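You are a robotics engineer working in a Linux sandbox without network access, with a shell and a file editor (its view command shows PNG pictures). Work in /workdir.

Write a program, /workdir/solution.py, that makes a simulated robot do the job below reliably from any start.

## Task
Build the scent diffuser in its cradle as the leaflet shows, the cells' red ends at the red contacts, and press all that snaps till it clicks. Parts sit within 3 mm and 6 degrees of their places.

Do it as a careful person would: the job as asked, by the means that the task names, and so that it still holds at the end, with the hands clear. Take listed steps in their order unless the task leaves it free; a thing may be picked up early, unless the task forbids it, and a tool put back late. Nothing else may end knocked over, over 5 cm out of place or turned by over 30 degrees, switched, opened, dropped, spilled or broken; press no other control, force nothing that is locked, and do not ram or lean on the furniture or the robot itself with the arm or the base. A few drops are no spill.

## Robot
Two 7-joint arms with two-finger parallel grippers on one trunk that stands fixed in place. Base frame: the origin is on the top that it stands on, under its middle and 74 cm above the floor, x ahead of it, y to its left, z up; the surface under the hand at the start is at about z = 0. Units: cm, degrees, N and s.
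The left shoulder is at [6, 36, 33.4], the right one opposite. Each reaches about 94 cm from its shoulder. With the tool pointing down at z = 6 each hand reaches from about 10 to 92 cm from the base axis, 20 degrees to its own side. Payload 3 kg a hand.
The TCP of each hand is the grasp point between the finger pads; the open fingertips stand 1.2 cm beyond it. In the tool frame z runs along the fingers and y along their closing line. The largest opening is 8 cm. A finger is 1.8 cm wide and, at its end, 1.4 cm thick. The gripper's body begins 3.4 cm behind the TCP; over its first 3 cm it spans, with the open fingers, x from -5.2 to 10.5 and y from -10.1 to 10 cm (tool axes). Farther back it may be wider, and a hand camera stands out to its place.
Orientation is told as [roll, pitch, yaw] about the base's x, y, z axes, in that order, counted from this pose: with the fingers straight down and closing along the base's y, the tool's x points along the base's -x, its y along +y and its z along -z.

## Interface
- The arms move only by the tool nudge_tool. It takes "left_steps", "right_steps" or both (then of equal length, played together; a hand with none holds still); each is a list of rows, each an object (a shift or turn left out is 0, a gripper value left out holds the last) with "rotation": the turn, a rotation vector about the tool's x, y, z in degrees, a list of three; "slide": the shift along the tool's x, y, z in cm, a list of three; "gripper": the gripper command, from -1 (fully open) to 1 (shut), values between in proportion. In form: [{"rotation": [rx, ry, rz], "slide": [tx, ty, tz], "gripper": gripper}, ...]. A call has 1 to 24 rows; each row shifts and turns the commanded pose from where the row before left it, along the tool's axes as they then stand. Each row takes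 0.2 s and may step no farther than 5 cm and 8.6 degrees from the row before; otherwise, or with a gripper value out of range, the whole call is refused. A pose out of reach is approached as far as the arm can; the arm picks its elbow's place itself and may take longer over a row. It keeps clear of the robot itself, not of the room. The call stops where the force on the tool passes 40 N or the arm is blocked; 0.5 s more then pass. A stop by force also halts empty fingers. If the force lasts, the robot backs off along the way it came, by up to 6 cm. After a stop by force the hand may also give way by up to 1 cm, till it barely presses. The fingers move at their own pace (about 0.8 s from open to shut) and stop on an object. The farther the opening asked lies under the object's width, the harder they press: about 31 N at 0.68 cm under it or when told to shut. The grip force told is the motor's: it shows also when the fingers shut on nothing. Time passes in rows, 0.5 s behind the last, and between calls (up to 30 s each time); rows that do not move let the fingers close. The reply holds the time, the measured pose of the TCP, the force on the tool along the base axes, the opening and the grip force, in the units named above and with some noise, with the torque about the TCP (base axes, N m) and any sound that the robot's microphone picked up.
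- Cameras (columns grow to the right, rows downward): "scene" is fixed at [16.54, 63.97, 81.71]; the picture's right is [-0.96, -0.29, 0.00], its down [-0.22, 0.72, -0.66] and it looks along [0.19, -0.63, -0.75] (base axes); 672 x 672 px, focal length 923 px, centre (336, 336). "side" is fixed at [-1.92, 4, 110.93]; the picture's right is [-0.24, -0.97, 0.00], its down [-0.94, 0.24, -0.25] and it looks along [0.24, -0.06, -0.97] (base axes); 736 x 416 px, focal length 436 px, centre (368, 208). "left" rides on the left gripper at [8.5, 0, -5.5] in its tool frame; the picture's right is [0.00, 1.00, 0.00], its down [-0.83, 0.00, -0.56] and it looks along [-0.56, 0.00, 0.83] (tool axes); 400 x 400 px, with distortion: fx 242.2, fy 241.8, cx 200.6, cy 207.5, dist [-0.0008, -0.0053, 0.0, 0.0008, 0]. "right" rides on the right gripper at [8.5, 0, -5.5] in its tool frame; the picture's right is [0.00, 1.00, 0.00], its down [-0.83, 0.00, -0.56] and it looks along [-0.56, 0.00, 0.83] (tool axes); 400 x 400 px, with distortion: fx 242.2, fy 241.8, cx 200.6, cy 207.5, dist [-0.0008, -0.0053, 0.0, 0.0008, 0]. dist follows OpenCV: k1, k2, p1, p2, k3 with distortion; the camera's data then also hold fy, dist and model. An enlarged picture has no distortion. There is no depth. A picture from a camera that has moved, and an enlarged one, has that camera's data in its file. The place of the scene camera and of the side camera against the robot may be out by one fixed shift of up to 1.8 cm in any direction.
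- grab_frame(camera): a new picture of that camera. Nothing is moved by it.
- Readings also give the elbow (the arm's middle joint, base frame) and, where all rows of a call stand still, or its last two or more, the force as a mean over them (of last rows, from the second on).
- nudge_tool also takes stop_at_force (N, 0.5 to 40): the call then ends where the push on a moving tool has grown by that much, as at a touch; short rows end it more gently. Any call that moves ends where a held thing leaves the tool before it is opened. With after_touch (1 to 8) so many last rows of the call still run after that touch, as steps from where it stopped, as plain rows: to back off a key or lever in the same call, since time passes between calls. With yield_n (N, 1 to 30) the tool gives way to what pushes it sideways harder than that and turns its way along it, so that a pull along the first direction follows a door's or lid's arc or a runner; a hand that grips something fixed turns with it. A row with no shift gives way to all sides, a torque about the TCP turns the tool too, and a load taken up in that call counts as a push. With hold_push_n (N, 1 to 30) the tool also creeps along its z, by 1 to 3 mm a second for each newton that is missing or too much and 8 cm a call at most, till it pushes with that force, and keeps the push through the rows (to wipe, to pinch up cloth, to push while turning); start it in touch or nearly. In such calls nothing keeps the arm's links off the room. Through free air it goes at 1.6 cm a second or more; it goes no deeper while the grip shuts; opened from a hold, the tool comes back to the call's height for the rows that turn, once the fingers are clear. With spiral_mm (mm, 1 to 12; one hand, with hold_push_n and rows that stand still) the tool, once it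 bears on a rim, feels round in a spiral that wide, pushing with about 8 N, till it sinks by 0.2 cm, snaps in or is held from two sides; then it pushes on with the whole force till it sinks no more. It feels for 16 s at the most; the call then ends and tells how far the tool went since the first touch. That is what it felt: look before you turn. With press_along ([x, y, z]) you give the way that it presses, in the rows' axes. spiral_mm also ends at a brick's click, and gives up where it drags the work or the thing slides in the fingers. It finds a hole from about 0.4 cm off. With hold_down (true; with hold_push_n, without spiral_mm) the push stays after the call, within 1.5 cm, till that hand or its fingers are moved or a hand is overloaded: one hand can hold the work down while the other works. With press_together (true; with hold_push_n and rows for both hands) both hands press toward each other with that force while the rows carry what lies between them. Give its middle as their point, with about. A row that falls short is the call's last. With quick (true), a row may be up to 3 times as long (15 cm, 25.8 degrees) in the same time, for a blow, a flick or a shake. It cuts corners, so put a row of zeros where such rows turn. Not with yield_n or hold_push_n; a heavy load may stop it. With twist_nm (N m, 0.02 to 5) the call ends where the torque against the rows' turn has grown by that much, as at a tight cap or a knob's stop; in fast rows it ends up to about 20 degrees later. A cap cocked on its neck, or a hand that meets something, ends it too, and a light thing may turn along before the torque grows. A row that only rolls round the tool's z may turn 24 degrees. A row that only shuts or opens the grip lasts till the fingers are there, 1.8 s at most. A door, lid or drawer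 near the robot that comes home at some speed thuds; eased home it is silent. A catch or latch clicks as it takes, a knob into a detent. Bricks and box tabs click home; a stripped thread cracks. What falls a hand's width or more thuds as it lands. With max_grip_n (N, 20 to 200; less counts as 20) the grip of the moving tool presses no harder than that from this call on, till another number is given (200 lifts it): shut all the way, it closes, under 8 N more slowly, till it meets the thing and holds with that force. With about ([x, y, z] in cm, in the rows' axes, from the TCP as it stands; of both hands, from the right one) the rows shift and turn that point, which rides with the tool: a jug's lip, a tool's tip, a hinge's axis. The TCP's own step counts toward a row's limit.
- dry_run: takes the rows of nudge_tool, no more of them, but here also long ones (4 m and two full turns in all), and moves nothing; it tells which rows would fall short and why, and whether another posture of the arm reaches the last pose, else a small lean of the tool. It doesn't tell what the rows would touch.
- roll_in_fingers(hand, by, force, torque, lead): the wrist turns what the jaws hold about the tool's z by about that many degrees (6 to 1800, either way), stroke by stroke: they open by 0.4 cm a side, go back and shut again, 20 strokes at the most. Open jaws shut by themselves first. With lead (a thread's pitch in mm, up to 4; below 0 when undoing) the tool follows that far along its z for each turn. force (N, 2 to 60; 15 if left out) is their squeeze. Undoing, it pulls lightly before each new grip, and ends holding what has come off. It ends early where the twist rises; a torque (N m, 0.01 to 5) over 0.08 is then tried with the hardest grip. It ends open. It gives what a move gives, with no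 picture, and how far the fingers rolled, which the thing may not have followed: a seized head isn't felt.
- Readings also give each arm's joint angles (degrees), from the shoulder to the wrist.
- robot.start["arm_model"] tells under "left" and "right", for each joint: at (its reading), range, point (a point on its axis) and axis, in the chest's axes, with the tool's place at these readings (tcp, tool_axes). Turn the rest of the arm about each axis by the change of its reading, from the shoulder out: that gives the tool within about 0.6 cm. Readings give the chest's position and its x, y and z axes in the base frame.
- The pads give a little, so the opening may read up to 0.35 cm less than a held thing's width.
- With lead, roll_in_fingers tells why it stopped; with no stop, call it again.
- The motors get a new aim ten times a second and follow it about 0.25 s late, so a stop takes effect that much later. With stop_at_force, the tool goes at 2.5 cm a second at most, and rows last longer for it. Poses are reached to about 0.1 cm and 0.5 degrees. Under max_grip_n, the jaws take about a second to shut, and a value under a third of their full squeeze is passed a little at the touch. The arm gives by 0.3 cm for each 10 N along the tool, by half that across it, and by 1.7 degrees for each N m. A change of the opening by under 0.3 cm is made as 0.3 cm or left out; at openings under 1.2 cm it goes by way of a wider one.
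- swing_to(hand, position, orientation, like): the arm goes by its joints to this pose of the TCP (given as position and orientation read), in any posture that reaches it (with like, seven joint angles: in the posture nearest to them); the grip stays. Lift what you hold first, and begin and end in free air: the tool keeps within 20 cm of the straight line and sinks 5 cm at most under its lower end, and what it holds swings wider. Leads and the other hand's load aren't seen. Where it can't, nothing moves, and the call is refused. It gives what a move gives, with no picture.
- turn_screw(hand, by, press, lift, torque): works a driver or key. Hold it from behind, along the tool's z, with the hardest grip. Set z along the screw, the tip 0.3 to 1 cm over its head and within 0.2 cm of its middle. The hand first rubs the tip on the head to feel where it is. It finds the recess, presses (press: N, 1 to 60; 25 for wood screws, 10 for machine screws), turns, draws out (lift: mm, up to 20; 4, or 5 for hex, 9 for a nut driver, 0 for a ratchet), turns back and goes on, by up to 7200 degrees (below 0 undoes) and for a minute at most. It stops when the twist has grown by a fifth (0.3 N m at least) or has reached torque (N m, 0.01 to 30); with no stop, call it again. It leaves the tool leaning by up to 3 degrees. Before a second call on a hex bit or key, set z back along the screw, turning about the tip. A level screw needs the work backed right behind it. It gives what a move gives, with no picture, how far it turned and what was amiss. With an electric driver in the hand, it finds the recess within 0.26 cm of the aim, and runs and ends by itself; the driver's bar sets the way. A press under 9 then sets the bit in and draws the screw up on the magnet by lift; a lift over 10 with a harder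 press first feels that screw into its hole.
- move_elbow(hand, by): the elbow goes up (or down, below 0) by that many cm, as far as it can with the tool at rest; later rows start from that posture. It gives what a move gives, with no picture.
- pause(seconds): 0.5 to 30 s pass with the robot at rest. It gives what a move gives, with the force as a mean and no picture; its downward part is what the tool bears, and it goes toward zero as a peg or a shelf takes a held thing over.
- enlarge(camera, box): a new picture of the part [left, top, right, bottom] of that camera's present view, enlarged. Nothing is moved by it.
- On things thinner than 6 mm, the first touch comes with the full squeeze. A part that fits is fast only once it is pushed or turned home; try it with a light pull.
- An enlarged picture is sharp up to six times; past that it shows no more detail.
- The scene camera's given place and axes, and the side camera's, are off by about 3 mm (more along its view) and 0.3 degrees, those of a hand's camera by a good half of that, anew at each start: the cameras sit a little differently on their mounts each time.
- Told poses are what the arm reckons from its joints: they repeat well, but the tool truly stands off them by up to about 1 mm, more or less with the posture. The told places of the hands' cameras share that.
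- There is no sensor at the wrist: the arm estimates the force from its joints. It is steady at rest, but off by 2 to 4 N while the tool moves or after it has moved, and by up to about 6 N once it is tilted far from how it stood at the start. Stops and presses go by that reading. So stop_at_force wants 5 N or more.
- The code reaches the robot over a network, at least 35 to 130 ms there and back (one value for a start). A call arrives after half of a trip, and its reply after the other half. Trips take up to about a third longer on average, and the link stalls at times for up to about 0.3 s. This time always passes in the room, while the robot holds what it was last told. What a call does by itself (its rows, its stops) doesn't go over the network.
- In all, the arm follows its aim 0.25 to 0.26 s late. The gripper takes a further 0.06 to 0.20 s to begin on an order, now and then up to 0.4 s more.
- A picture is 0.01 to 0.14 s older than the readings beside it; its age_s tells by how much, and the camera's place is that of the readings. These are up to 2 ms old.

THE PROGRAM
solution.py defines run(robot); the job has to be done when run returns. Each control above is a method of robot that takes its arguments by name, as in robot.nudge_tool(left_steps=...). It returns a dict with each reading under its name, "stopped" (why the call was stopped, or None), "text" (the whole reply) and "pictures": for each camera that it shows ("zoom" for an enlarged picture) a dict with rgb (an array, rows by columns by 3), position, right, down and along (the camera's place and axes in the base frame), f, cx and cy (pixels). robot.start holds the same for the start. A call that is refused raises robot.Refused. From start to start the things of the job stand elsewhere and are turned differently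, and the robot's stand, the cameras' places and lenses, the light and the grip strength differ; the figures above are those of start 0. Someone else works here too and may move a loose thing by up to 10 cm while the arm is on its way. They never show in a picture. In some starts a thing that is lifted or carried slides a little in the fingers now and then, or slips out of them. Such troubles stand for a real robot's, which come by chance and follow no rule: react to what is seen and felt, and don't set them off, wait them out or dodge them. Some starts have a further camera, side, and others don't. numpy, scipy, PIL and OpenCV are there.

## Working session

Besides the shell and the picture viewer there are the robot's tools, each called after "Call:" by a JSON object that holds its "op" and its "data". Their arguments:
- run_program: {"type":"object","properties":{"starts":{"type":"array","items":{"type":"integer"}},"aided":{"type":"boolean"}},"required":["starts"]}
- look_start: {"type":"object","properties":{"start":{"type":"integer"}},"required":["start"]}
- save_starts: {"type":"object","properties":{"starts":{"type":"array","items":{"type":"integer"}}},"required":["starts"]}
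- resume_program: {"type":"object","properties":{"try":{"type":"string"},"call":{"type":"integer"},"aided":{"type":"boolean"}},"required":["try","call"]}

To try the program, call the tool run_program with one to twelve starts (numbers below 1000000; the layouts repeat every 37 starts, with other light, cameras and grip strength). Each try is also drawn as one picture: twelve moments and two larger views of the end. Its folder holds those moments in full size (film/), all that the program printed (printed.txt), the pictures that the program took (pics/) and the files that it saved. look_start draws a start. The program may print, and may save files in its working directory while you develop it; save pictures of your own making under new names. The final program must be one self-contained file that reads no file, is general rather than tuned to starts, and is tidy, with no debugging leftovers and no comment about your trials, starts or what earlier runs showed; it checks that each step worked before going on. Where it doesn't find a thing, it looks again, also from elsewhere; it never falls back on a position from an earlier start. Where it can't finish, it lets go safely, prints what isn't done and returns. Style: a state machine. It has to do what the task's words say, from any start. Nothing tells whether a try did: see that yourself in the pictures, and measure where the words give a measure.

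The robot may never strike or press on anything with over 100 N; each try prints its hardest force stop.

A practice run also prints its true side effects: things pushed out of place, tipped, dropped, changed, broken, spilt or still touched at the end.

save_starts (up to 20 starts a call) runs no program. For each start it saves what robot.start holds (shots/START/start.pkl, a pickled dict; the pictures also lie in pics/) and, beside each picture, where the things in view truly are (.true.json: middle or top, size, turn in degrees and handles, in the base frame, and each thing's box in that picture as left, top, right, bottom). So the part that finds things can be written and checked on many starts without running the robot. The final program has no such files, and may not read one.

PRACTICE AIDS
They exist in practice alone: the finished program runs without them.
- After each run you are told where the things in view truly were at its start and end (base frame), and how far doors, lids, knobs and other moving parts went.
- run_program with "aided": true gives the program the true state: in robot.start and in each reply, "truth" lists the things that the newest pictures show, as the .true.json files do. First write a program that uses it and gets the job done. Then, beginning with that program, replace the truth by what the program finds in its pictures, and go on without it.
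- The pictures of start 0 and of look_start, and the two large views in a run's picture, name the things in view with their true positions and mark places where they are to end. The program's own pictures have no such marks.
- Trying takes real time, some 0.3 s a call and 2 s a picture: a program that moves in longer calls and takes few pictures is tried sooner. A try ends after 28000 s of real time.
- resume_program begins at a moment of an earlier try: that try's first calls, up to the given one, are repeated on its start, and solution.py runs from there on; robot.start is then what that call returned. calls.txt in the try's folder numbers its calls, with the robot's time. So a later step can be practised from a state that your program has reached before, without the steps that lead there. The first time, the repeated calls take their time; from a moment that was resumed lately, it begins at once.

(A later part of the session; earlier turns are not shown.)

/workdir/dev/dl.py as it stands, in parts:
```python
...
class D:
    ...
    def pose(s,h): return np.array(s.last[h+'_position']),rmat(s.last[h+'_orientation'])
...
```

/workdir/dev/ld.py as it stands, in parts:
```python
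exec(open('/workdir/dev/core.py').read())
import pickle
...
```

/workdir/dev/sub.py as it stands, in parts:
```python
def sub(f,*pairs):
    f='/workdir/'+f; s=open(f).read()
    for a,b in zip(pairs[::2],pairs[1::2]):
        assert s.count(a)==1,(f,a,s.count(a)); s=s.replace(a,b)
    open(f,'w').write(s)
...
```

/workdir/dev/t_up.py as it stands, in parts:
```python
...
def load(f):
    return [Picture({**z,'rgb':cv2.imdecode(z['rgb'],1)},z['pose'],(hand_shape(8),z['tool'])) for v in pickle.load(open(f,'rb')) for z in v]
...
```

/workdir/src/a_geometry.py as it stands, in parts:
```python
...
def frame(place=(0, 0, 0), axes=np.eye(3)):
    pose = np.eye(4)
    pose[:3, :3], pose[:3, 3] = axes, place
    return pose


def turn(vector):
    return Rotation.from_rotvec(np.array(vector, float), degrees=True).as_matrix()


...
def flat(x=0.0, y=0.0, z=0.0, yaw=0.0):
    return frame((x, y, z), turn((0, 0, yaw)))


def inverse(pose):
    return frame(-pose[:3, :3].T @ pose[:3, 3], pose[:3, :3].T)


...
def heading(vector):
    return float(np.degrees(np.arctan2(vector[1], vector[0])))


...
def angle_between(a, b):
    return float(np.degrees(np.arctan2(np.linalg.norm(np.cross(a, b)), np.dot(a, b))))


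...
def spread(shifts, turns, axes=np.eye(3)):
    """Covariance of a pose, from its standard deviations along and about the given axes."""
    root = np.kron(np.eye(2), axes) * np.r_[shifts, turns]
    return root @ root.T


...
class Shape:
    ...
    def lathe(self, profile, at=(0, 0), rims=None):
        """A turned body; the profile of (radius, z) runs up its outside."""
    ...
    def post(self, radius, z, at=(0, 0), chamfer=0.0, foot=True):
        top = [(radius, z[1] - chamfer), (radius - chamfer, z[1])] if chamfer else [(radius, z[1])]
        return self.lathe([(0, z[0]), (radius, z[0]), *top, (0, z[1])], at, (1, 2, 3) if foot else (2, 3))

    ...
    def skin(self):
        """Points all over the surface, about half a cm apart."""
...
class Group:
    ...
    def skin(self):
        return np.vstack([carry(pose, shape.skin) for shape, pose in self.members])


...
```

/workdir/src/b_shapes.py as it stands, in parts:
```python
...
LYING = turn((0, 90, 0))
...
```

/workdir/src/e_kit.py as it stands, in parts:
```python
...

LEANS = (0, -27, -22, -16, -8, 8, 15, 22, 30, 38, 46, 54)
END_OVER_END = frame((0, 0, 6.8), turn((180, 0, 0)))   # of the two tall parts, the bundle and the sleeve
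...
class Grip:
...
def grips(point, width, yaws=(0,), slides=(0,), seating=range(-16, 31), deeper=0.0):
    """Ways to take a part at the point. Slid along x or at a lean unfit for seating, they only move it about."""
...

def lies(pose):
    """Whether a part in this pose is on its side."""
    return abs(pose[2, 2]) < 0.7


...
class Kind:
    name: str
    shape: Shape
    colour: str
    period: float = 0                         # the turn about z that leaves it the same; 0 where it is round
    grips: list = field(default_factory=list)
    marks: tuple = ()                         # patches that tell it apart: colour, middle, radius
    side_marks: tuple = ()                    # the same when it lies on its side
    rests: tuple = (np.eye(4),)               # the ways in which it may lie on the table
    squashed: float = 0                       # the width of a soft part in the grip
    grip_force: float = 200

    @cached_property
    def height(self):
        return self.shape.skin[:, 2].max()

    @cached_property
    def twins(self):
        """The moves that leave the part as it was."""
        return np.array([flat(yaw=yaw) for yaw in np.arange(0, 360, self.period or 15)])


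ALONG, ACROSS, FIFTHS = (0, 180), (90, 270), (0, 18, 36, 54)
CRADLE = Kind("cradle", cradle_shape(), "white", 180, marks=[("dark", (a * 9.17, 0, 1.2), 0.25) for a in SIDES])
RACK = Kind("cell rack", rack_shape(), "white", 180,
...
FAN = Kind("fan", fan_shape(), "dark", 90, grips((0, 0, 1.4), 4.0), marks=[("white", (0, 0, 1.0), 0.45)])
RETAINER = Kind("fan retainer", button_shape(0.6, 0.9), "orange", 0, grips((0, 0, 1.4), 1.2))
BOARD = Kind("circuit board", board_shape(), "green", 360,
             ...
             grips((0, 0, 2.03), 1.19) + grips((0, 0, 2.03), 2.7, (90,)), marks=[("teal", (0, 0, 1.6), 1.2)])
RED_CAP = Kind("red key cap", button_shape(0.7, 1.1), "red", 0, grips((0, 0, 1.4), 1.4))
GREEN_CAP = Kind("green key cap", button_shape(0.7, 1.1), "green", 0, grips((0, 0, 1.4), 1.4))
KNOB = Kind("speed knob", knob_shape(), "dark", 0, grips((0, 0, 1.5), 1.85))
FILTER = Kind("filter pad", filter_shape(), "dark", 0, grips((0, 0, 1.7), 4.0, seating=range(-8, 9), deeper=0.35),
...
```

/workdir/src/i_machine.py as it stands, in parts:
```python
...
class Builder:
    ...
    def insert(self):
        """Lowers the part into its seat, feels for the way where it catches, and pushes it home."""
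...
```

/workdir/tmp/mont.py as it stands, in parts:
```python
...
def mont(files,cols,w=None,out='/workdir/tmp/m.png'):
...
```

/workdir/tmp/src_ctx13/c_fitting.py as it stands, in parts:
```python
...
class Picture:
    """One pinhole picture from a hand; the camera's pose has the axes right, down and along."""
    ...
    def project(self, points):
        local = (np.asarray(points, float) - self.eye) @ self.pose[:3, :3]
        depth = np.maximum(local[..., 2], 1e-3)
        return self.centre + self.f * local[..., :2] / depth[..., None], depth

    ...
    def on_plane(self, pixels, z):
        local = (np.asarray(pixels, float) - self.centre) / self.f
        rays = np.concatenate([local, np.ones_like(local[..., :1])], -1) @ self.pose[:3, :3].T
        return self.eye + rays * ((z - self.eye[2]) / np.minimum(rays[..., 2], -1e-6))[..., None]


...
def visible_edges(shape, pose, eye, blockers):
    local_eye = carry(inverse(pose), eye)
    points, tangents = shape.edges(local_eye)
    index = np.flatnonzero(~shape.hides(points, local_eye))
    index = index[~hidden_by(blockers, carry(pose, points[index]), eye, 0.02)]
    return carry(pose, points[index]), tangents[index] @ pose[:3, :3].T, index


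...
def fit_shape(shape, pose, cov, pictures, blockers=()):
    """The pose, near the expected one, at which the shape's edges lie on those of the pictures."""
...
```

View /workdir/tmp/m.png

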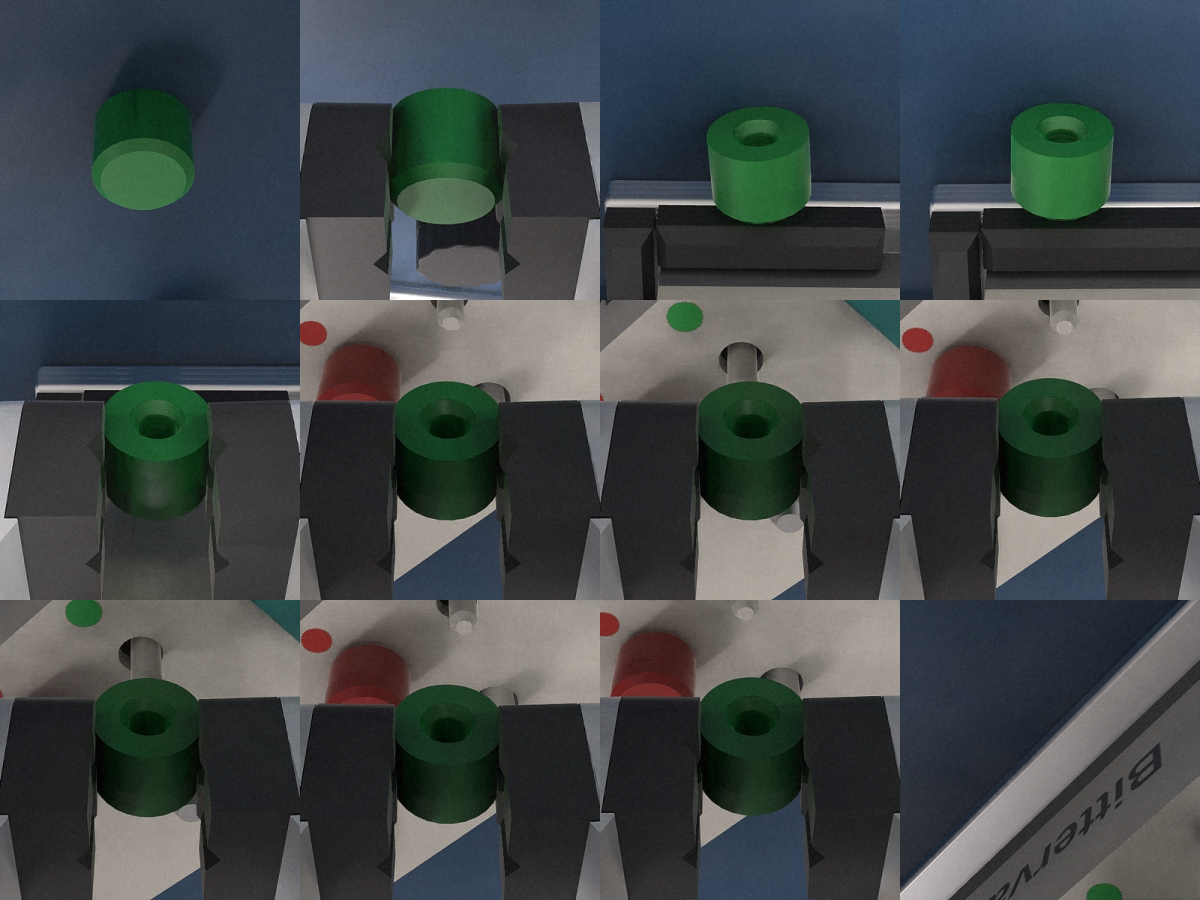

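```bash
cd /workdir && cat src/c_fitting.py && sed -n '95,260p' src/a_geometry.py && grep -n -A9 "def button_shape\|def knob_shape" src/b_shapes.py; grep -n "LYING" src/*.py | head -3
```

```text
# ----------------------------------------------------------------------------
# Pictures, and fitting a shape's edges to them
# ----------------------------------------------------------------------------

class Picture:
    """One pinhole picture from a hand; the camera's pose has the axes right, down and along."""

    def __init__(self, data, pose, hand):
        self.rgb, self.pose, self.eye, self.hand = data["rgb"], pose, pose[:3, 3], hand
        self.f, self.centre = data["f"], np.array([data["cx"], data["cy"]]) - 0.5
        self.size = np.array(self.rgb.shape[1::-1])

    @cached_property
    def soft(self):
        return cv2.GaussianBlur(self.rgb.astype(np.float32), (0, 0), 0.8)

    def project(self, points):
        local = (np.asarray(points, float) - self.eye) @ self.pose[:3, :3]
        depth = np.maximum(local[..., 2], 1e-3)
        return self.centre + self.f * local[..., :2] / depth[..., None], depth

    def shows(self, pixels, margin=0.0):
        return ((pixels >= margin) & (pixels <= self.size - 1 - margin)).all(-1)

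    def sample(self, pixels, image=None):
        pixels = np.asarray(pixels, np.float32)
        return cv2.remap(self.soft if image is None else image, pixels[..., 0], pixels[..., 1],
                         cv2.INTER_LINEAR, borderMode=cv2.BORDER_REPLICATE)

    def on_plane(self, pixels, z):
        local = (np.asarray(pixels, float) - self.centre) / self.f
        rays = np.concatenate([local, np.ones_like(local[..., :1])], -1) @ self.pose[:3, :3].T
        return self.eye + rays * ((z - self.eye[2]) / np.minimum(rays[..., 2], -1e-6))[..., None]


@dataclass
class Fit:
    pose: np.ndarray
    cov: np.ndarray
    support: float = 0.0
    count: int = 0


@dataclass
class Crossings:
    """For each visible edge point: the picture's edges across it, in cm, and how a step of the pose moves it."""
    offsets: np.ndarray
    strengths: np.ndarray
    levers: np.ndarray
    pixel: np.ndarray
    index: np.ndarray

    def agreement(self, steps, blur):
        width = np.maximum(blur, 1.1 * self.pixel).astype(np.float32)[:, None, None]
        moved = (self.levers @ steps.T).astype(np.float32)[:, None, :]
        miss = (self.offsets[:, :, None] - moved) / width
        return self.strengths[:, :, None] * np.exp(-0.5 * np.minimum(miss * miss, 50))


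def visible_edges(shape, pose, eye, blockers):
    local_eye = carry(inverse(pose), eye)
    points, tangents = shape.edges(local_eye)
    index = np.flatnonzero(~shape.hides(points, local_eye))
    index = index[~hidden_by(blockers, carry(pose, points[index]), eye, 0.02)]
    return carry(pose, points[index]), tangents[index] @ pose[:3, :3].T, index


def edges_across(picture, pixels, normals, reach, keep=6):
    """The strongest edges within reach pixels along each normal: their offsets, and strengths from 0 to 1."""
    along = np.arange(-reach - 2, reach + 3)
    lines = pixels[:, None] + normals[:, None] * along[:, None]
    sideways = normals[:, None, ::-1] * (1, -1)
    profile = sum(picture.sample(lines + k * sideways) for k in (-4, -2, 0, 2, 4)) / 5
    profile = np.sqrt(profile + 8) * 16
    slope = np.linalg.norm(profile[:, 2:] - profile[:, :-2], axis=2) / 2
    slope *= picture.shows(lines[:, 1:-1], 1)
    before, here, after = slope[:, :-2], slope[:, 1:-1], slope[:, 2:]
    floor = 1.2 + 2.0 * np.percentile(here, 35)
    strength = np.where((here > before) & (here >= after), here ** 3 / (here ** 3 + floor ** 3), 0)
    strength *= 0.75 + 0.25 * here / (here + 6 * floor)
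    offset = along[2:-2] + 0.5 * (before - after) / np.minimum(before - 2 * here + after, -1e-6)
    best = np.argsort(-strength, axis=1)[:, :keep]
    return np.take_along_axis(offset, best, 1), np.take_along_axis(strength, best, 1)


def crossings(shape, pose, pictures, blockers, reach):
    found, seen = [], {}
    for picture in pictures:
        key = tuple(np.round(picture.eye, 1))
        if key not in seen:
            seen[key] = visible_edges(shape, pose, picture.eye, blockers)
        points, tangents, index = seen[key]
        pixels, depth = picture.project(points)
        run = (picture.project(points + 0.01 * tangents)[0] - pixels) * (depth / picture.f / 0.01)[:, None]
        use = picture.shows(pixels, 4) & (np.linalg.norm(run, axis=1) > 0.25) & (depth > 2)
        if not use.any():
            continue
        points, pixels, pixel = points[use], pixels[use], depth[use] / picture.f
        normals = unit(run[use])[:, ::-1] * (1, -1)
        offsets, strengths = edges_across(picture, pixels, normals, int(np.clip(reach / np.median(pixel), 4, 70)))
        inward = -((pixels - picture.centre) * normals).sum(1) / picture.f
        push = np.c_[normals, inward] @ picture.pose[:3, :3].T
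        levers = np.c_[push, np.radians(np.cross(points - pose[:3, 3], push))]
        found.append((offsets * pixel[:, None], strengths, levers, pixel, index[use]))
    if sum(len(item[0]) for item in found) < 8:
        return None
    offsets, strengths, levers, pixel, index = (np.concatenate(column) for column in zip(*found))
    return Crossings(offsets.astype(np.float32), strengths.astype(np.float32), levers, pixel, index)


def settle(cross, step, pull, prior, blurs):
    """Robust least squares on the step; pull is the way back to the expected pose, prior its information."""
    rows = np.arange(len(cross.pixel))
    information = prior
    for blur in blurs:
        agreement = cross.agreement(step[None], blur)[:, :, 0]
        best = agreement.argmax(1)
        weight = agreement[rows, best] / (np.maximum(blur, 1.1 * cross.pixel) ** 2) * min(1.0, 120 / len(rows))
        weighted = cross.levers.T * weight
        information = prior + weighted @ cross.levers
        step = np.linalg.solve(information, weighted @ cross.offsets[rows, best] + prior @ pull)
    return step, information


def search(cross, cov, sway):
    """The step within the covariance that lays most edges on the picture's edges."""
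    thin = slice(None, None, max(1, len(cross.pixel) // 220))
    some = Crossings(*(column[thin] for column in vars(cross).values()))
    root = np.linalg.cholesky(cov)
    dice = np.random.default_rng(0)
    tries = dice.normal(size=(900, 6)) * 1.2
    tries[0] = 0
    scale = 1.0
    while True:
        scale *= 0.45
        blur = 0.6 * scale * sway
        score = some.agreement(tries @ root.T, blur).max(1).mean(0) - 0.003 * (tries ** 2).sum(1)
        best = tries[np.argsort(-score)[:12]]
        if blur < 1.5 * np.median(some.pixel):
            return best[0] @ root.T
        tries = np.vstack([best, np.repeat(best, 35, axis=0) + dice.normal(size=(420, 6)) * scale])


def fit_shape(shape, pose, cov, pictures, blockers=()):
    """The pose, near the expected one, at which the shape's edges lie on those of the pictures."""
    probe = crossings(shape, pose, pictures, blockers, 0.0)
    if probe is None:
        return Fit(pose, cov)
    sway = float(np.sqrt(np.einsum("ij,jk,ik->i", probe.levers, cov, probe.levers).mean()))
    found, prior = pose, np.linalg.inv(cov)
    for share in (1.0, 0.4):
        cross = crossings(shape, found, pictures, blockers, 3.2 * share * sway)
        if cross is None:
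            return Fit(pose, cov)
        found = shifted(found, search(cross, share ** 2 * cov, share * sway))
    for width in (2.5, 1.5):
        cross = crossings(shape, found, pictures, blockers, 0.08)
        if cross is None:
            return Fit(pose, cov)
        blurs = np.median(cross.pixel) * np.linspace(width, 1.1, 6)
        step, information = settle(cross, np.zeros(6), step_between(found, pose), prior, blurs)
        found = shifted(found, step)
    support = cross.agreement(step[None], 1.5 * np.median(cross.pixel)).max(1).mean()
    return Fit(found, np.linalg.inv(information), float(support), len(cross.pixel))


def best_fit(fits, lead=0.0):
    """The best supported of the fits; a later one has to be better by the lead."""
    return reduce(lambda best, fit: fit if fit.support > best.support + lead else best, fits)



# ----------------------------------------------------------------------------
# Shapes: the edges that a thing shows, and the solids that hide edges
# ----------------------------------------------------------------------------

class Shape:
    def __init__(self, pitch=0.2):
        self.pitch = pitch
        self.points, self.tangents = np.zeros((0, 3)), np.zeros((0, 3))
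        self.boxes, self.cones, self.flanks = [], [], []

    def _count(self, length, least):
        return max(least, int(length / self.pitch + 0.437))

    def _add(self, points, tangents):
        self.points = np.vstack([self.points, points])
        self.tangents = np.vstack([self.tangents, np.broadcast_to(tangents, points.shape)])
        return self

    def line(self, a, b, margin=0.06):
        a, b = np.array(a, float), np.array(b, float)
        length = np.linalg.norm(b - a)
        share = min(margin / length, 0.3)
        return self._add(a + np.outer(np.linspace(share, 1 - share, self._count(length, 2)), b - a), unit(b - a))

    def loop(self, corners, z, margin=0.06):
        for a, b in zip(corners, corners[1:] + corners[:1]):
            self.line((*a, z), (*b, z), margin)
        return self

    def rectangle(self, x, y, z, margin=0.06):
        return self.loop([(x[0], y[0]), (x[1], y[0]), (x[1], y[1]), (x[0], y[1])], z, margin)

    def arc(self, radius, z, at=(0, 0), start=0.0, end=360.0):
        count = self._count(np.radians(end - start) * radius, max(2, int((end - start) / 30)))
        angles = start + (np.arange(count) + 0.5) * (end - start) / count
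        c, s = polar(1.0, angles)
        return self._add(np.c_[at[0] + radius * c, at[1] + radius * s, np.full(count, z)], np.c_[-s, c, 0 * c])

    def block(self, x, y, z):
        """A box that only hides."""
        self.boxes.append(np.sort([x, y, z], axis=1).T)
        return self

    def box(self, x, y, z, margin=0.06, foot=True, posts=True):
        self.rectangle(x, y, z[1], margin)
        if foot:
            self.rectangle(x, y, z[0], margin)
        if posts:
            for corner in itertools.product(x, y):
                self.line((*corner, z[0]), (*corner, z[1]))
        return self.block(x, y, z)

    def lathe(self, profile, at=(0, 0), rims=None):
        """A turned body; the profile of (radius, z) runs up its outside."""
        for i, (radius, z) in enumerate(profile):
            if radius > 0 and (rims is None or i in rims):
                self.arc(radius, z, at)
        for (r0, z0), (r1, z1) in zip(profile, profile[1:]):
            self.cones.append((*at, r0, z0, r1, z1))
            if z1 - z0 > 0.25:
                self.flanks.append((*at, r0, z0, r1, z1))
        return self

    def post(self, radius, z, at=(0, 0), chamfer=0.0, foot=True):
        top = [(radius, z[1] - chamfer), (radius - chamfer, z[1])] if chamfer else [(radius, z[1])]
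        return self.lathe([(0, z[0]), (radius, z[0]), *top, (0, z[1])], at, (1, 2, 3) if foot else (2, 3))

    @cached_property
    def skin(self):
        """Points all over the surface, about half a cm apart."""
        points = [self.points]
        for low, high in self.boxes:
            x, y = (np.linspace(a, b, 2 + int((b - a) / 0.7)) for a, b in zip(low[:2], high[:2]))
            points.append(list(itertools.product(x, y, high[2:])))
        for x, y, r0, z0, r1, z1 in self.cones:
            for share in np.linspace(0, 1, 2 + int(np.hypot(r1 - r0, z1 - z0) / 0.6)):
                radius = r0 + share * (r1 - r0)
                c, s = polar(radius, np.linspace(0, 360, 4 + int(14 * radius), endpoint=False))
                points.append(np.c_[x + c, y + s, np.full(len(c), z0 + share * (z1 - z0))])
        points = np.vstack(points)
        return points[np.unique(np.round(points / 0.3), axis=0, return_index=True)[1]]

    def edges(self, eye):
        """Edge points and their directions, with the outlines of round bodies as seen from the eye."""
        points, tangents = [self.points], [self.tangents]
        for x, y, r0, z0, r1, z1 in self.flanks:
            away = max(np.hypot(eye[0] - x, eye[1] - y), 1e-6)
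            cosine = (r0 + (r1 - r0) * (eye[2] - z0) / (z1 - z0)) / away
            if abs(cosine) < 1:
                shares = np.linspace(0.15, 0.85, self._count(z1 - z0, 2))
                for side in (-1, 1):
                    c, s = polar(1.0, heading(eye[:2] - (x, y)) + side * np.degrees(np.arccos(cosine)))
                    a, b = np.array([x + r0 * c, y + r0 * s, z0]), np.array([x + r1 * c, y + r1 * s, z1])
                    points.append(a + np.outer(shares, b - a))
                    tangents.append(np.tile(unit(b - a), (len(shares), 1)))
        return np.vstack(points), np.vstack(tangents)

    def hides(self, points, eye, swell=-0.012):
        """Which of the points lie behind one of the solids."""
        rays = eye - points
        reach = np.linalg.norm(rays, axis=1)[:, None]
        rays = rays / reach
        rays[np.abs(rays) < 1e-9] = 1e-9
        hidden = np.zeros(len(points), bool)
        if self.boxes:
            boxes = np.array(self.boxes) + np.array([-swell, swell])[:, None]
            t = (boxes[None] - points[:, None, None]) / rays[:, None, None]
            enter, leave = t.min(2).max(2), t.max(2).min(2)
            hidden |= ((leave > np.maximum(enter, 0)) & (enter < reach)).any(1)
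        if self.cones:
            x, y, r0, z0, r1, z1 = np.array(self.cones, float).T
            px, py, pz = points[:, :1] - x, points[:, 1:2] - y, points[:, 2:] - z0
            dx, dy, dz = rays[:, :1], rays[:, 1:2], rays[:, 2:]
            level = np.abs(z1 - z0) < 1e-6
            t = -pz / dz
            radius = np.hypot(px + t * dx, py + t * dy)
            inside = (radius > np.minimum(r0, r1) - swell - 0.013) & (radius < np.maximum(r0, r1) + swell)
            hidden |= (level & inside & (t > 0.04) & (t < reach)).any(1)
            rise = np.where(level, 1.0, z1 - z0)
            slope = (r1 - r0) / rise
            here = r0 + swell * np.sign(rise) + slope * pz
            a = dx ** 2 + dy ** 2 - (slope * dz) ** 2 + 1e-12
            b = px * dx + py * dy - here * slope * dz
            square = b ** 2 - a * (px ** 2 + py ** 2 - here ** 2)
            for sign in (-1, 1):
                t = (-b + sign * np.sqrt(np.maximum(square, 0))) / a
                share = (pz + t * dz) / rise
                hidden |= (~level & (square > 0) & (t > 0.06) & (t < reach) & (share > 0) & (share < 1)).any(1)
        return hidden


class Group:
    """Shapes that keep their poses toward each other."""

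    def __init__(self, *members):
        self.members = members

    def edges(self, eye):
        each = [(shape.edges(carry(inverse(pose), eye)), pose) for shape, pose in self.members]
        return (np.vstack([carry(pose, points) for (points, _), pose in each]),
                np.vstack([tangents @ pose[:3, :3].T for (_, tangents), pose in each]))

    def hides(self, points, eye, swell=-0.012):
        return hidden_by(self.members, points, eye, swell)

    @cached_property
    def skin(self):
        return np.vstack([carry(pose, shape.skin) for shape, pose in self.members])


def hidden_by(bodies, points, eye, swell):
    hidden = np.zeros(len(points), bool)
    for shape, pose in bodies:
        back = inverse(pose)
        hidden |= shape.hides(carry(back, points), carry(back, eye), swell)
    return hidden


97:def knob_shape():
98-    return Shape(0.08).lathe([(0, 0), (0.922, 0), (0.922, 0.92), (0.91, 1.5), (0, 1.5)])
99-
100-
101:def button_shape(radius, height):
102-    return Shape(0.08).post(radius, (0, height), chamfer=0.125)
103-
104-
105-def filter_shape():
106-    return Shape(0.12).lathe([(0, 0), (1.85, 0), (1.97, 0.12), (1.97, 0.78), (1.85, 0.9), (0, 0.9)], rims=(2, 3, 4))
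107-
108-
109-def squashed_filter_shape(opening, bulge):
110-    """The soft pad between fingers that are this far open along its y; along x it swells by the factor."""
src/b_shapes.py:8:LYING = turn((0, 90, 0))
src/b_shapes.py:79:    return Group((body, frame((0, 0, 0.71), LYING)))
src/e_kit.py:34:    return np.eye(4), frame((-3.4, 0, radius), LYING)
```

```bash
cd /workdir && python - <<'EOF'
import json,glob,os,sys
sys.path.insert(0,'tmp'); from mont import mont
d='runs/050_start2012/'
fs=sorted(glob.glob(d+'pics/*zoom.json'),key=lambda f:int(os.path.basename(f).split('_')[0]))
sel=[]
for f in fs:
    n=int(os.path.basename(f).split('_')[0])
    j=json.load(open(f))
    if n>900 and j['position'][2]<13 and j['f']>800: sel.append(f[:-4]+'png')
print([os.path.basename(s)[:-9] for s in sel]); mont(sel[-15:],5,240)
EOF
```

```text
['942', '1021', '1100', '1180', '1259', '1336', '1415', '1493', '1572', '1651', '1729']
```

View /workdir/tmp/m.png

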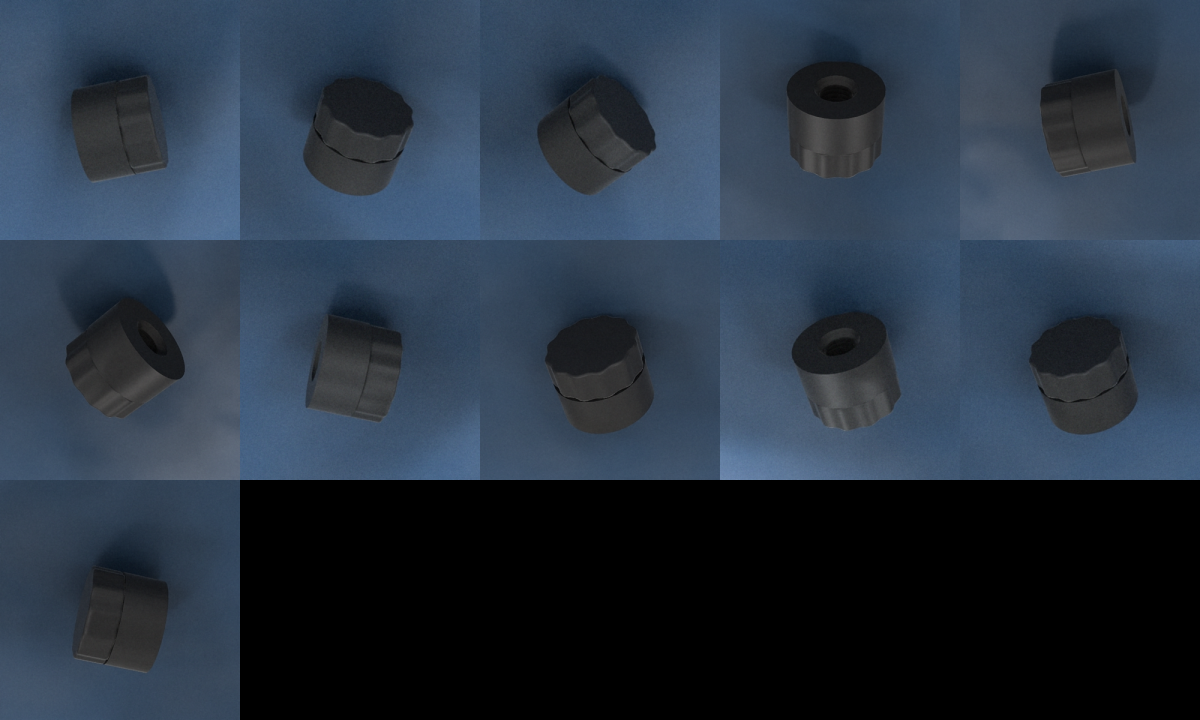

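```bash
cd /workdir && cat dev/p_drop.py | head -60; ls dev; ls runs/049_start1019 | head -50 | tr '\n' ' '; grep -n "def unpack\|def load" -A14 dev/*.py | head -60
```

```text
PATIENCE=28
def patch(b):
    rng=np.random.default_rng(int(abs(b.hands[0].pose[:3,3].sum())*1000)); done=set(); real=b.align; b.patience=PATIENCE
    first=rng.integers(0,12)
    def align():
        st,h=b.step,b.hand
        if st not in done:
            done.add(st)
            if LEAFLET.index(st)>=first and rng.random()<.5:
                off=rng.normal(size=2)*(.25 if rng.random()<.55 else 1.6)
                b.look_at_held(); h.follow([b.tool_over_seat(max(b.above_seat(),st.depth+2))],2.)
                goal=b.clear_above(shifted(b.tool_over_seat(st.depth+2+rng.uniform(0,1.)),(*off,0,0,0,rng.normal()*5)),.4)
                h.follow([goal],2.); h.open_to(b.pickup.grip.width+1.2); h.rest(1.); h.dropped=True
                raise Mishap(f'TEST DROP {off}')
        return real()
    b.align=align
__pycache__
cal1.py
cal2.py
core.py
dig.py
dig2.py
dl.py
exp.py
hooks.py
ld.py
p_drop.py
p_pad.py
p_probe.py
p_probe2.py
p_self.py
p_sing.py
p_t2.py
p_topple.py
p_trace.py
p_trial.py
pfit.py
pfit2.py
q.py
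rect.py
refine.py
snaps.py
stats.py
sub.py
sv.py
t_112.py
t_135.py
t_137.py
t_84.py
t_check.py
t_find.py
t_find2.py
t_lb.py
t_lb2.py
t_ly.py
t_ly2.py
t_ly3.py
t_ly4.py
t_none.py
t_pad2.py
t_perch0.py
t_perch1.py
t_perch2.py
t_perch3.py
t_perch4.py
t_plan.py
t_probe.py
t_room.py
t_s2.py
t_share.py
t_sing.py
t_slv.py
t_two.py
t_up.py
t_up2.py
t_wrist.py
tr.py
calls.txt f001_chassis_prepare_calibrate.jpg f001_chassis_prepare_calibrate.pkl f002_chassis_prepare_calibrate.jpg f002_chassis_prepare_calibrate.pkl f003_fan_approach_at.jpg f003_fan_approach_at.pkl f004_fan_carry_held.jpg f004_fan_carry_held.pkl f005_fan_set_down_held.jpg f005_fan_set_down_held.pkl f006_chassis_approach_at.jpg f006_chassis_approach_at.pkl f007_chassis_carry_held.jpg f007_chassis_carry_held.pkl f008_chassis_align_held.jpg f008_chassis_align_held.pkl f009_chassis_align_work.jpg f009_chassis_align_work.pkl f010_chassis_align_held.jpg f010_chassis_align_held.pkl f011_chassis_check_seat.jpg f011_chassis_check_seat.pkl f012_fan_approach_at.jpg f012_fan_approach_at.pkl f013_fan_carry_held.jpg f013_fan_carry_held.pkl f014_fan_align_held.jpg f014_fan_align_held.pkl f015_fan_align_work.jpg f015_fan_align_work.pkl f016_fan_align_held.jpg f016_fan_align_held.pkl f017_fan_align_work.jpg f017_fan_align_work.pkl f018_fan_check_seat.jpg f018_fan_check_seat.pkl f019_retainer_approach_at.jpg f019_retainer_approach_at.pkl f020_retainer_approach_at.jpg f020_retainer_approach_at.pkl f021_retainer_carry_held.jpg f021_retainer_carry_held.pkl f022_retainer_align_held.jpg f022_retainer_align_held.pkl f023_retainer_align_work.jpg f023_retainer_align_work.pkl f024_retainer_align_held.jpg f024_retainer_align_held.pkl f025_retainer_align_work.jpg dev/ld.py:3:def unpack(d): return Picture(dict(d,rgb=cv2.imdecode(d['rgb'],1)),d['pose'],(hand_shape(d['opening']),d['tool']))
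dev/ld.py:4:def load(f):
dev/ld.py-5-    pose,cov,fp,s,pics,bl,built=pickle.load(open(f,'rb')); return pose,cov,fp,s,[unpack(p) for p in pics],bl,built
--
dev/rect.py:4:def load(n,R='runs/005_start0/'):
dev/rect.py-5-    c=pickle.load(open(R+n+'.pkl','rb')); return Picture(c,campose(c))
dev/rect.py-6-def rect(pic,pose,z,xr,yr,k,gain=1.4):
dev/rect.py-7-    X,Y=np.meshgrid(np.arange(xr[0],xr[1],1/k),np.arange(yr[1],yr[0],-1/k))
dev/rect.py-8-    u=pic.project(carry(pose,np.stack([X,Y,0*X+z],-1)))[0]
dev/rect.py-9-    im=np.clip(pic.sample(u,pic.rgb)[:,:,::-1]*gain,0,255).astype(np.uint8).copy()
dev/rect.py-10-    for x in range(int(np.ceil(xr[0])),int(xr[1])+1):
dev/rect.py-11-        for y in range(int(np.ceil(yr[0])),int(yr[1])+1):
dev/rect.py-12-            cv2.drawMarker(im,(int((x-xr[0])*k),int((yr[1]-y)*k)),(0,0,255) if x==y==0 else (0,255,255),0,6)
dev/rect.py-13-    return im
dev/rect.py-14-if __name__=='__main__':
dev/rect.py-15-    a=rect(load('cradle_0'),flat(27.0,-5.6,0,-105),0.6,(-12.5,12.5),(-5,5),60,1.0)
dev/rect.py-16-    b=np.hstack([rect(load('bundle_0'),flat(47,-35.9,0,119),6.8,(-2.5,2.5),(-2.5,2.5),100,1.2),rect(load('cup_0'),flat(59.2,-31.3,0,145),1.7,(-3.125,3.125),(-3.125,3.125),80,1.8),rect(load('lid_0'),flat(54.6,-45.1,0,-104),2,(-3.125,3.125),(-3.125,3.125),80,1.2)])
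dev/rect.py-17-    cv2.imwrite('tmp/m.png',np.vstack([a,b]))
--
dev/t_up.py:2:def load(f):
dev/t_up.py-3-    return [Picture({**z,'rgb':cv2.imdecode(z['rgb'],1)},z['pose'],(hand_shape(8),z['tool'])) for v in pickle.load(open(f,'rb')) for z in v]
dev/t_up.py-4-if __name__=='__main__':
dev/t_up.py-5-    P=load('/workdir/runs/030_start42/survey4.pkl'); c=np.array([38.4,-66.7,3.4]); ims=[]
dev/t_up.py-6-    for p in P:
dev/t_up.py-7-        u,d=p.project(c)
dev/t_up.py-8-        if p.shows(u,10):
dev/t_up.py-9-            red,green,blue=np.log(p.soft+6).transpose(2,0,1); tone=np.dstack([(red+green+blue)/3,blue-red,green-(red+blue)/2])
dev/t_up.py-10-            bl=(np.abs(tone[...,1]-.74)<.41)&(np.abs(tone[...,2])<.15); tone-=np.median(tone[bl],axis=0); w=int(16*p.f/d)
dev/t_up.py-11-            cut=lambda im:cv2.getRectSubPix(im,(w,w),tuple(map(float,u)))
dev/t_up.py-12-            ims+=[cut(np.clip(p.rgb[...,::-1]*2.,0,255).astype(np.uint8))]+[cv2.applyColorMap(cut(np.clip(128+s*tone[...,k],0,255).astype(np.uint8)),cv2.COLORMAP_JET) for k,s in((0,300),(1,-400))]
dev/t_up.py-13-    mont(ims,6,200)
```

```bash
cd /workdir && cat dev/ld.py && cat > tmp/ed1.py <<'EOF'
import sys; sys.path.insert(0,'/workdir/dev')
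from sub import sub
sub('src/b_shapes.py','''def knob_shape():
    return Shape(0.08).lathe([(0, 0), (0.922, 0), (0.922, 0.92), (0.91, 1.5), (0, 1.5)])


def button_shape(radius, height):
    return Shape(0.08).post(radius, (0, height), chamfer=0.125)
''','''def socketed(bore, outside):
    """A short turned body with a socket in its foot."""
    profile = [(0, 0.6), (bore, 0.6), (bore, 0.09), (bore + 0.09, 0), *outside, (0, outside[-1][1])]
    return Shape(0.08).lathe(profile, rims=range(2, len(profile)))


def knob_shape():
    return socketed(0.29, [(0.922, 0), (0.922, 0.92), (0.91, 1.5)])


def button_shape(radius, height):
    return socketed(0.21, [(radius, 0), (radius, height - 0.125), (radius - 0.125, height)])
''')
sub('src/e_kit.py','''def lies(pose):''','''def lies(pose):''',
'''    grip_force: float = 200

''','''    grip_force: float = 200
    tumbles: bool = False                     # it is so short that a fall may leave it in any of its rests

''',
'''ALONG, ACROSS, FIFTHS = (0, 180), (90, 270), (0, 18, 36, 54)
''','''def small_kind(name, shape, colour, width, grip_height):
    """A short round part, with grips for when it stands, lies on its side or stands on its head."""
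    height = shape.skin[:, 2].max()
    on_side, on_head = frame((-height / 2, 0, width / 2), LYING), frame((0, 0, height), turn((0, 180, 0)))
    fallen = [Grip(inverse(rest) @ grip.pose, span, False)
              for rest, span, yaws in [(on_side, width, ALONG), (on_side, height, ACROSS), (on_head, width, ALONG)]
              for grip in grips((0, 0, grip_height), span, yaws, seating=(), deeper=0.12)]
    return Kind(name, shape, colour, 0, grips((0, 0, grip_height), width) + fallen,
                rests=(np.eye(4), on_side, on_head), tumbles=True)


''',
'''LEANS = (0,''','''ALONG, ACROSS, FIFTHS = (0, 180), (90, 270), (0, 18, 36, 54)   # yaws of the tool
LEANS = (0,''',
'Kind("fan retainer", button_shape(0.6, 0.9), "orange", 0, grips((0, 0, 1.4), 1.2))','small_kind("fan retainer", button_shape(0.6, 0.9), "orange", 1.2, 1.4)',
'Kind("red key cap", button_shape(0.7, 1.1), "red", 0, grips((0, 0, 1.4), 1.4))','small_kind("red key cap", button_shape(0.7, 1.1), "red", 1.4, 1.4)',
'Kind("green key cap", button_shape(0.7, 1.1), "green", 0, grips((0, 0, 1.4), 1.4))','small_kind("green key cap", button_shape(0.7, 1.1), "green", 1.4, 1.4)',
'Kind("speed knob", knob_shape(), "dark", 0, grips((0, 0, 1.5), 1.85))','small_kind("speed knob", knob_shape(), "dark", 1.85, 1.5)')
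EOF
python tmp/ed1.py && cat > dev/t_tum.py <<'EOF'
from ld import *
import json,glob,os,sys,time
sys.path.insert(0,'/workdir/tmp'); from mont import mont
def jpic(f):
    j=json.load(open(f+'.json')); ax=Rotation.from_matrix(np.c_[j['right'],j['down'],j['along']]).as_matrix()
    return Picture(dict(j,rgb=cv2.imread(f+'.png')[:,:,::-1].copy()),frame(j['position'],ax),(Shape(),np.eye(4)))
def hyps(kind,mid,pics,bl=(),doubt=.3):
    ps=[flat(*mid[:2],0,yaw)@rest for rest in kind.rests for yaw in (range(0,360,20) if lies(rest) else [0])]
    return [fit_shape(kind.shape,p,spread((doubt,doubt,.06),(.15,.15,8)),pics,bl) for p in ps]
def lab(p): return 'up' if p[2,2]>.7 else 'head' if p[2,2]<-.7 else f'y{heading(p[:3,2]):.0f}'
def draw(pic,shape,po):
    im=np.clip(pic.rgb[:,:,::-1]*1.6,0,255).astype(np.uint8).copy()
    for q in pic.project(visible_edges(shape,po,pic.eye,[])[0])[0]: cv2.circle(im,(int(q[0]*16),int(q[1]*16)),16,(0,255,255),-1,cv2.LINE_AA,4)
    return im
if __name__=='__main__':
    ims=[]
    for run,kind,ns in [('050_start2012',KNOB,[942,1021,1100,1180,1259,1336,1415,1493,1572,1651,1729]),('050_start2018',GREEN_CAP,[1103,1228,1519])]:
        for n in ns:
            p=jpic(f'/workdir/runs/{run}/pics/{n}_zoom'); mid=p.on_plane(p.size/2,.7) if kind is GREEN_CAP else (33.7,12.7)
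            t=time.time(); F=hyps(kind,mid,[p]); F.sort(key=lambda f:-f.support)
            seen=[]; out=[]
            for f in F:
                if all(angle_between(f.pose[:3,2],s)>25 for s in seen): seen.append(f.pose[:3,2]); out.append(f'{lab(f.pose)} {f.support:.2f} n{f.count}')
            print(n,f'{time.time()-t:.1f}s',' | '.join(out[:4])); ims.append(draw(p,kind.shape,F[0].pose))
    mont(ims,5,260)
EOF
./build.sh && cd dev && python t_tum.py
```

```text
exec(open('/workdir/dev/core.py').read())
import pickle
def unpack(d): return Picture(dict(d,rgb=cv2.imdecode(d['rgb'],1)),d['pose'],(hand_shape(d['opening']),d['tool']))
def load(f):
    pose,cov,fp,s,pics,bl,built=pickle.load(open(f,'rb')); return pose,cov,fp,s,[unpack(p) for p in pics],bl,built
2422 solution.py
942 0.7s y-151 0.59 n157 | y29 0.50 n182 | y116 0.25 n230 | up 0.24 n181
1021 0.7s y-151 0.55 n183 | y30 0.41 n227 | up 0.29 n182 | y173 0.28 n184
1100 0.7s y-150 0.56 n183 | y28 0.42 n225 | y-121 0.25 n183 | y-20 0.24 n155
1180 0.6s y-150 0.54 n229 | y31 0.48 n183 | y120 0.32 n122 | y-59 0.30 n122
1259 0.6s y-150 0.65 n184 | y30 0.56 n159 | y115 0.28 n182 | y-62 0.25 n229
1336 0.6s y-150 0.53 n225 | y28 0.49 n183 | up 0.26 n183 | y-23 0.25 n180
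1415 0.7s y-151 0.58 n184 | y29 0.52 n159 | y124 0.26 n230 | y-55 0.26 n182
1493 0.7s y-150 0.58 n182 | y30 0.42 n228 | up 0.29 n183 | y-176 0.26 n182
1572 0.7s y-151 0.51 n230 | y29 0.47 n183 | y-63 0.30 n157 | up 0.28 n182
1651 0.6s y-151 0.55 n183 | y29 0.40 n230 | up 0.29 n183 | y124 0.28 n168
1729 0.7s y-150 0.61 n159 | y30 0.49 n185 | y130 0.24 n183 | up 0.24 n183
1103 0.5s up 0.79 n149 | head 0.60 n146 | y100 0.45 n147 | y-80 0.42 n145
1228 0.5s y-175 0.67 n154 | y4 0.56 n139 | up 0.37 n153 | y-89 0.37 n86
1519 0.4s y179 0.68 n155 | y-2 0.55 n140 | y92 0.37 n86 | up 0.35 n153
```

View /workdir/tmp/m.png

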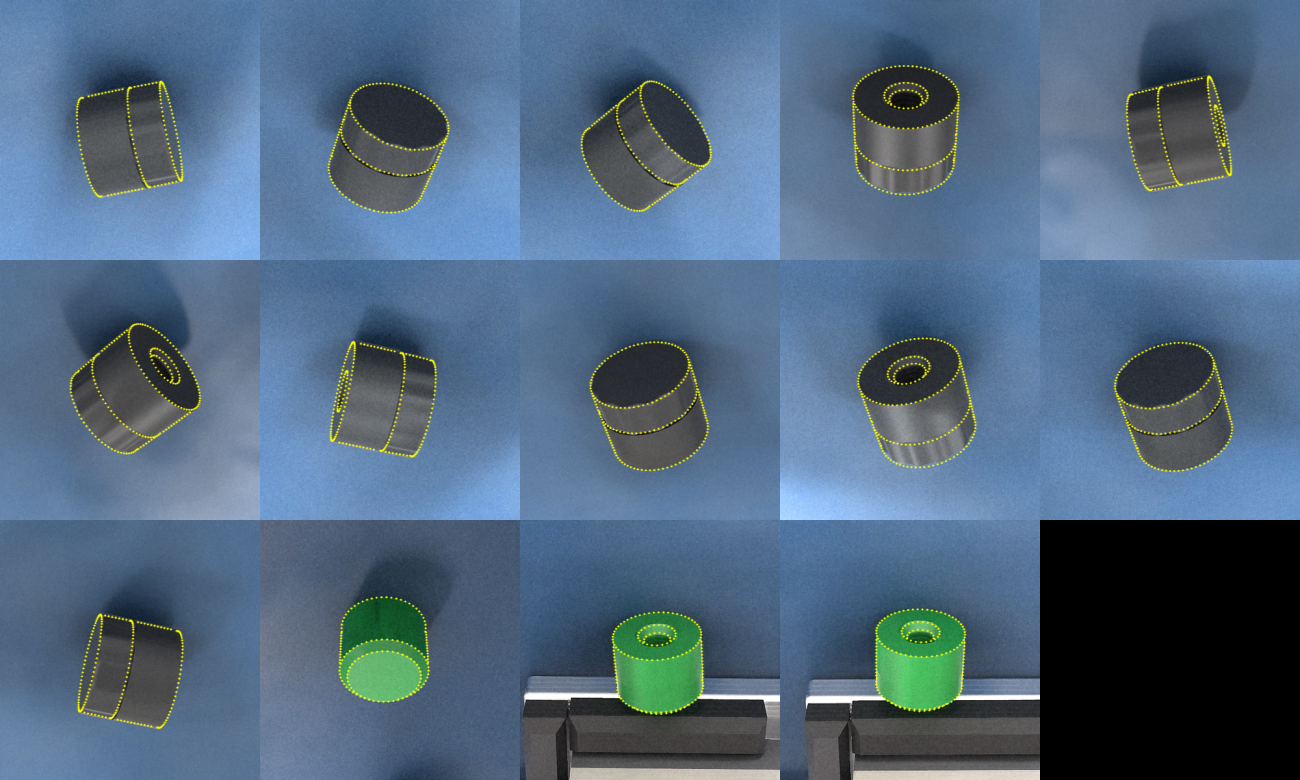

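```bash
cd /workdir/dev && cat > t_tum2.py <<'EOF'
from t_tum import *
from multiprocessing import Pool
def one(f):
    pose,cov,fp,s,pics,bl,built=load(f); name=os.path.basename(f).split('_')[1]
    if name=='cap' and len(built)>13: return None
    kind={'retainer':RETAINER,'knob':KNOB,'cap':RED_CAP}[name]
    F=hyps(kind,fp[:2,3],pics,[pics[0].hand]); sc=[f.count*(f.support-.3) for f in F]; k=1+int(np.argmax(sc[1:]))
    return name,f[14:-16],sc[0],sc[k],lab(F[k].pose),F[0].support,F[k].support,s
fs=[f for r in('044','045','046','047','048','049') for n in('retainer','cap','knob') for f in sorted(glob.glob(f'/workdir/runs/{r}*/f*_{n}_approach_at.pkl'))]
with Pool(2) as P: R=[r for r in P.map(one,fs) if r]
for n in('retainer','cap','knob'):
    r=[x for x in R if x[0]==n]; r.sort(key=lambda x:x[2]-x[3]); print(n,len(r),'median',np.median([x[2:4] for x in r],0).round(0))
    for x in r[:(22 if n=='cap' else 6)]: print('  %s up %.0f other %.0f %s  sup %.2f %.2f old %.2f'%x[1:])
EOF
time python t_tum2.py
```

```text
retainer 94 median [65. 43.]
  044_start113/f016_retainer up -34 other -19 y-136  sup 0.04 0.04 old 0.03
  045_start139/f024_retainer up 56 other 43 head  sup 0.73 0.62 old 0.73
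  049_start1009/f022_retainer up 57 other 44 head  sup 0.76 0.63 old 0.76
  044_start139/f022_retainer up 58 other 44 head  sup 0.75 0.63 old 0.75
  049_start1027/f022_retainer up 57 other 42 head  sup 0.74 0.62 old 0.74
  046_start111/f022_retainer up 62 other 46 head  sup 0.81 0.64 old 0.81
cap 99 median [71. 49.]
  045_start82/f078_cap up -14 other 69 y8  sup 0.21 0.80 old 0.22
  049_start1019/f084_cap up -9 other 69 y-173  sup 0.24 0.81 old 0.24
  045_start82/f076_cap up -13 other 58 y8  sup 0.22 0.77 old 0.21
  049_start1019/f083_cap up -11 other 58 y7  sup 0.22 0.68 old 0.25
  049_start1019/f099_cap up -6 other 62 y-121  sup 0.26 0.69 old 0.28
  049_start1019/f082_cap up -9 other 58 y-173  sup 0.24 0.74 old 0.24
  049_start1019/f081_cap up -3 other 62 y-173  sup 0.28 0.70 old 0.25
  049_start1019/f098_cap up -5 other 59 y-121  sup 0.27 0.69 old 0.27
  049_start1019/f085_cap up 7 other 59 y-173  sup 0.35 0.70 old 0.35
  049_start1019/f070_cap up -7 other 42 y-135  sup 0.25 0.58 old 0.25
  049_start1019/f092_cap up 18 other 59 y-121  sup 0.42 0.70 old 0.43
  049_start1019/f097_cap up -27 other 2 y150  sup 0.11 0.32 old 0.14
  049_start1019/f077_cap up 17 other 41 y-121  sup 0.42 0.58 old 0.41
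  049_start1019/f074_cap up 21 other 45 y-120  sup 0.45 0.60 old 0.45
  049_start1019/f088_cap up 17 other 40 y-116  sup 0.42 0.57 old 0.42
  049_start1019/f071_cap up 20 other 43 y-137  sup 0.44 0.59 old 0.44
  049_start1019/f089_cap up 20 other 40 y-116  sup 0.45 0.57 old 0.45
  046_start141/f061_cap up 66 other 51 head  sup 0.73 0.65 old 0.73
  046_start115/f064_cap up 59 other 43 head  sup 0.69 0.59 old 0.68
  044_start117/f064_cap up 66 other 50 head  sup 0.73 0.64 old 0.73
  049_start1033/f065_cap up 67 other 50 head  sup 0.74 0.64 old 0.73
  049_start1033/f071_cap up 59 other 42 head  sup 0.69 0.59 old 0.68
knob 52 median [38. 23.]
  045_start139/f085_knob up -10 other 47 y161  sup 0.24 0.51 old 0.24
  049_start1004/f077_knob up -52 other -35 y-59  sup 0.01 0.01 old 0.01
  046_start141/f073_knob up 25 other 23 head  sup 0.44 0.40 old 0.44
  044_start117/f076_knob up 29 other 26 head  sup 0.46 0.41 old 0.46
  044_start137/f079_knob up 24 other 21 head  sup 0.48 0.41 old 0.48
  046_start115/f070_knob up 35 other 24 head  sup 0.49 0.40 old 0.48
real	3m14.564s
user	6m7.193s
sys	0m9.444s
```

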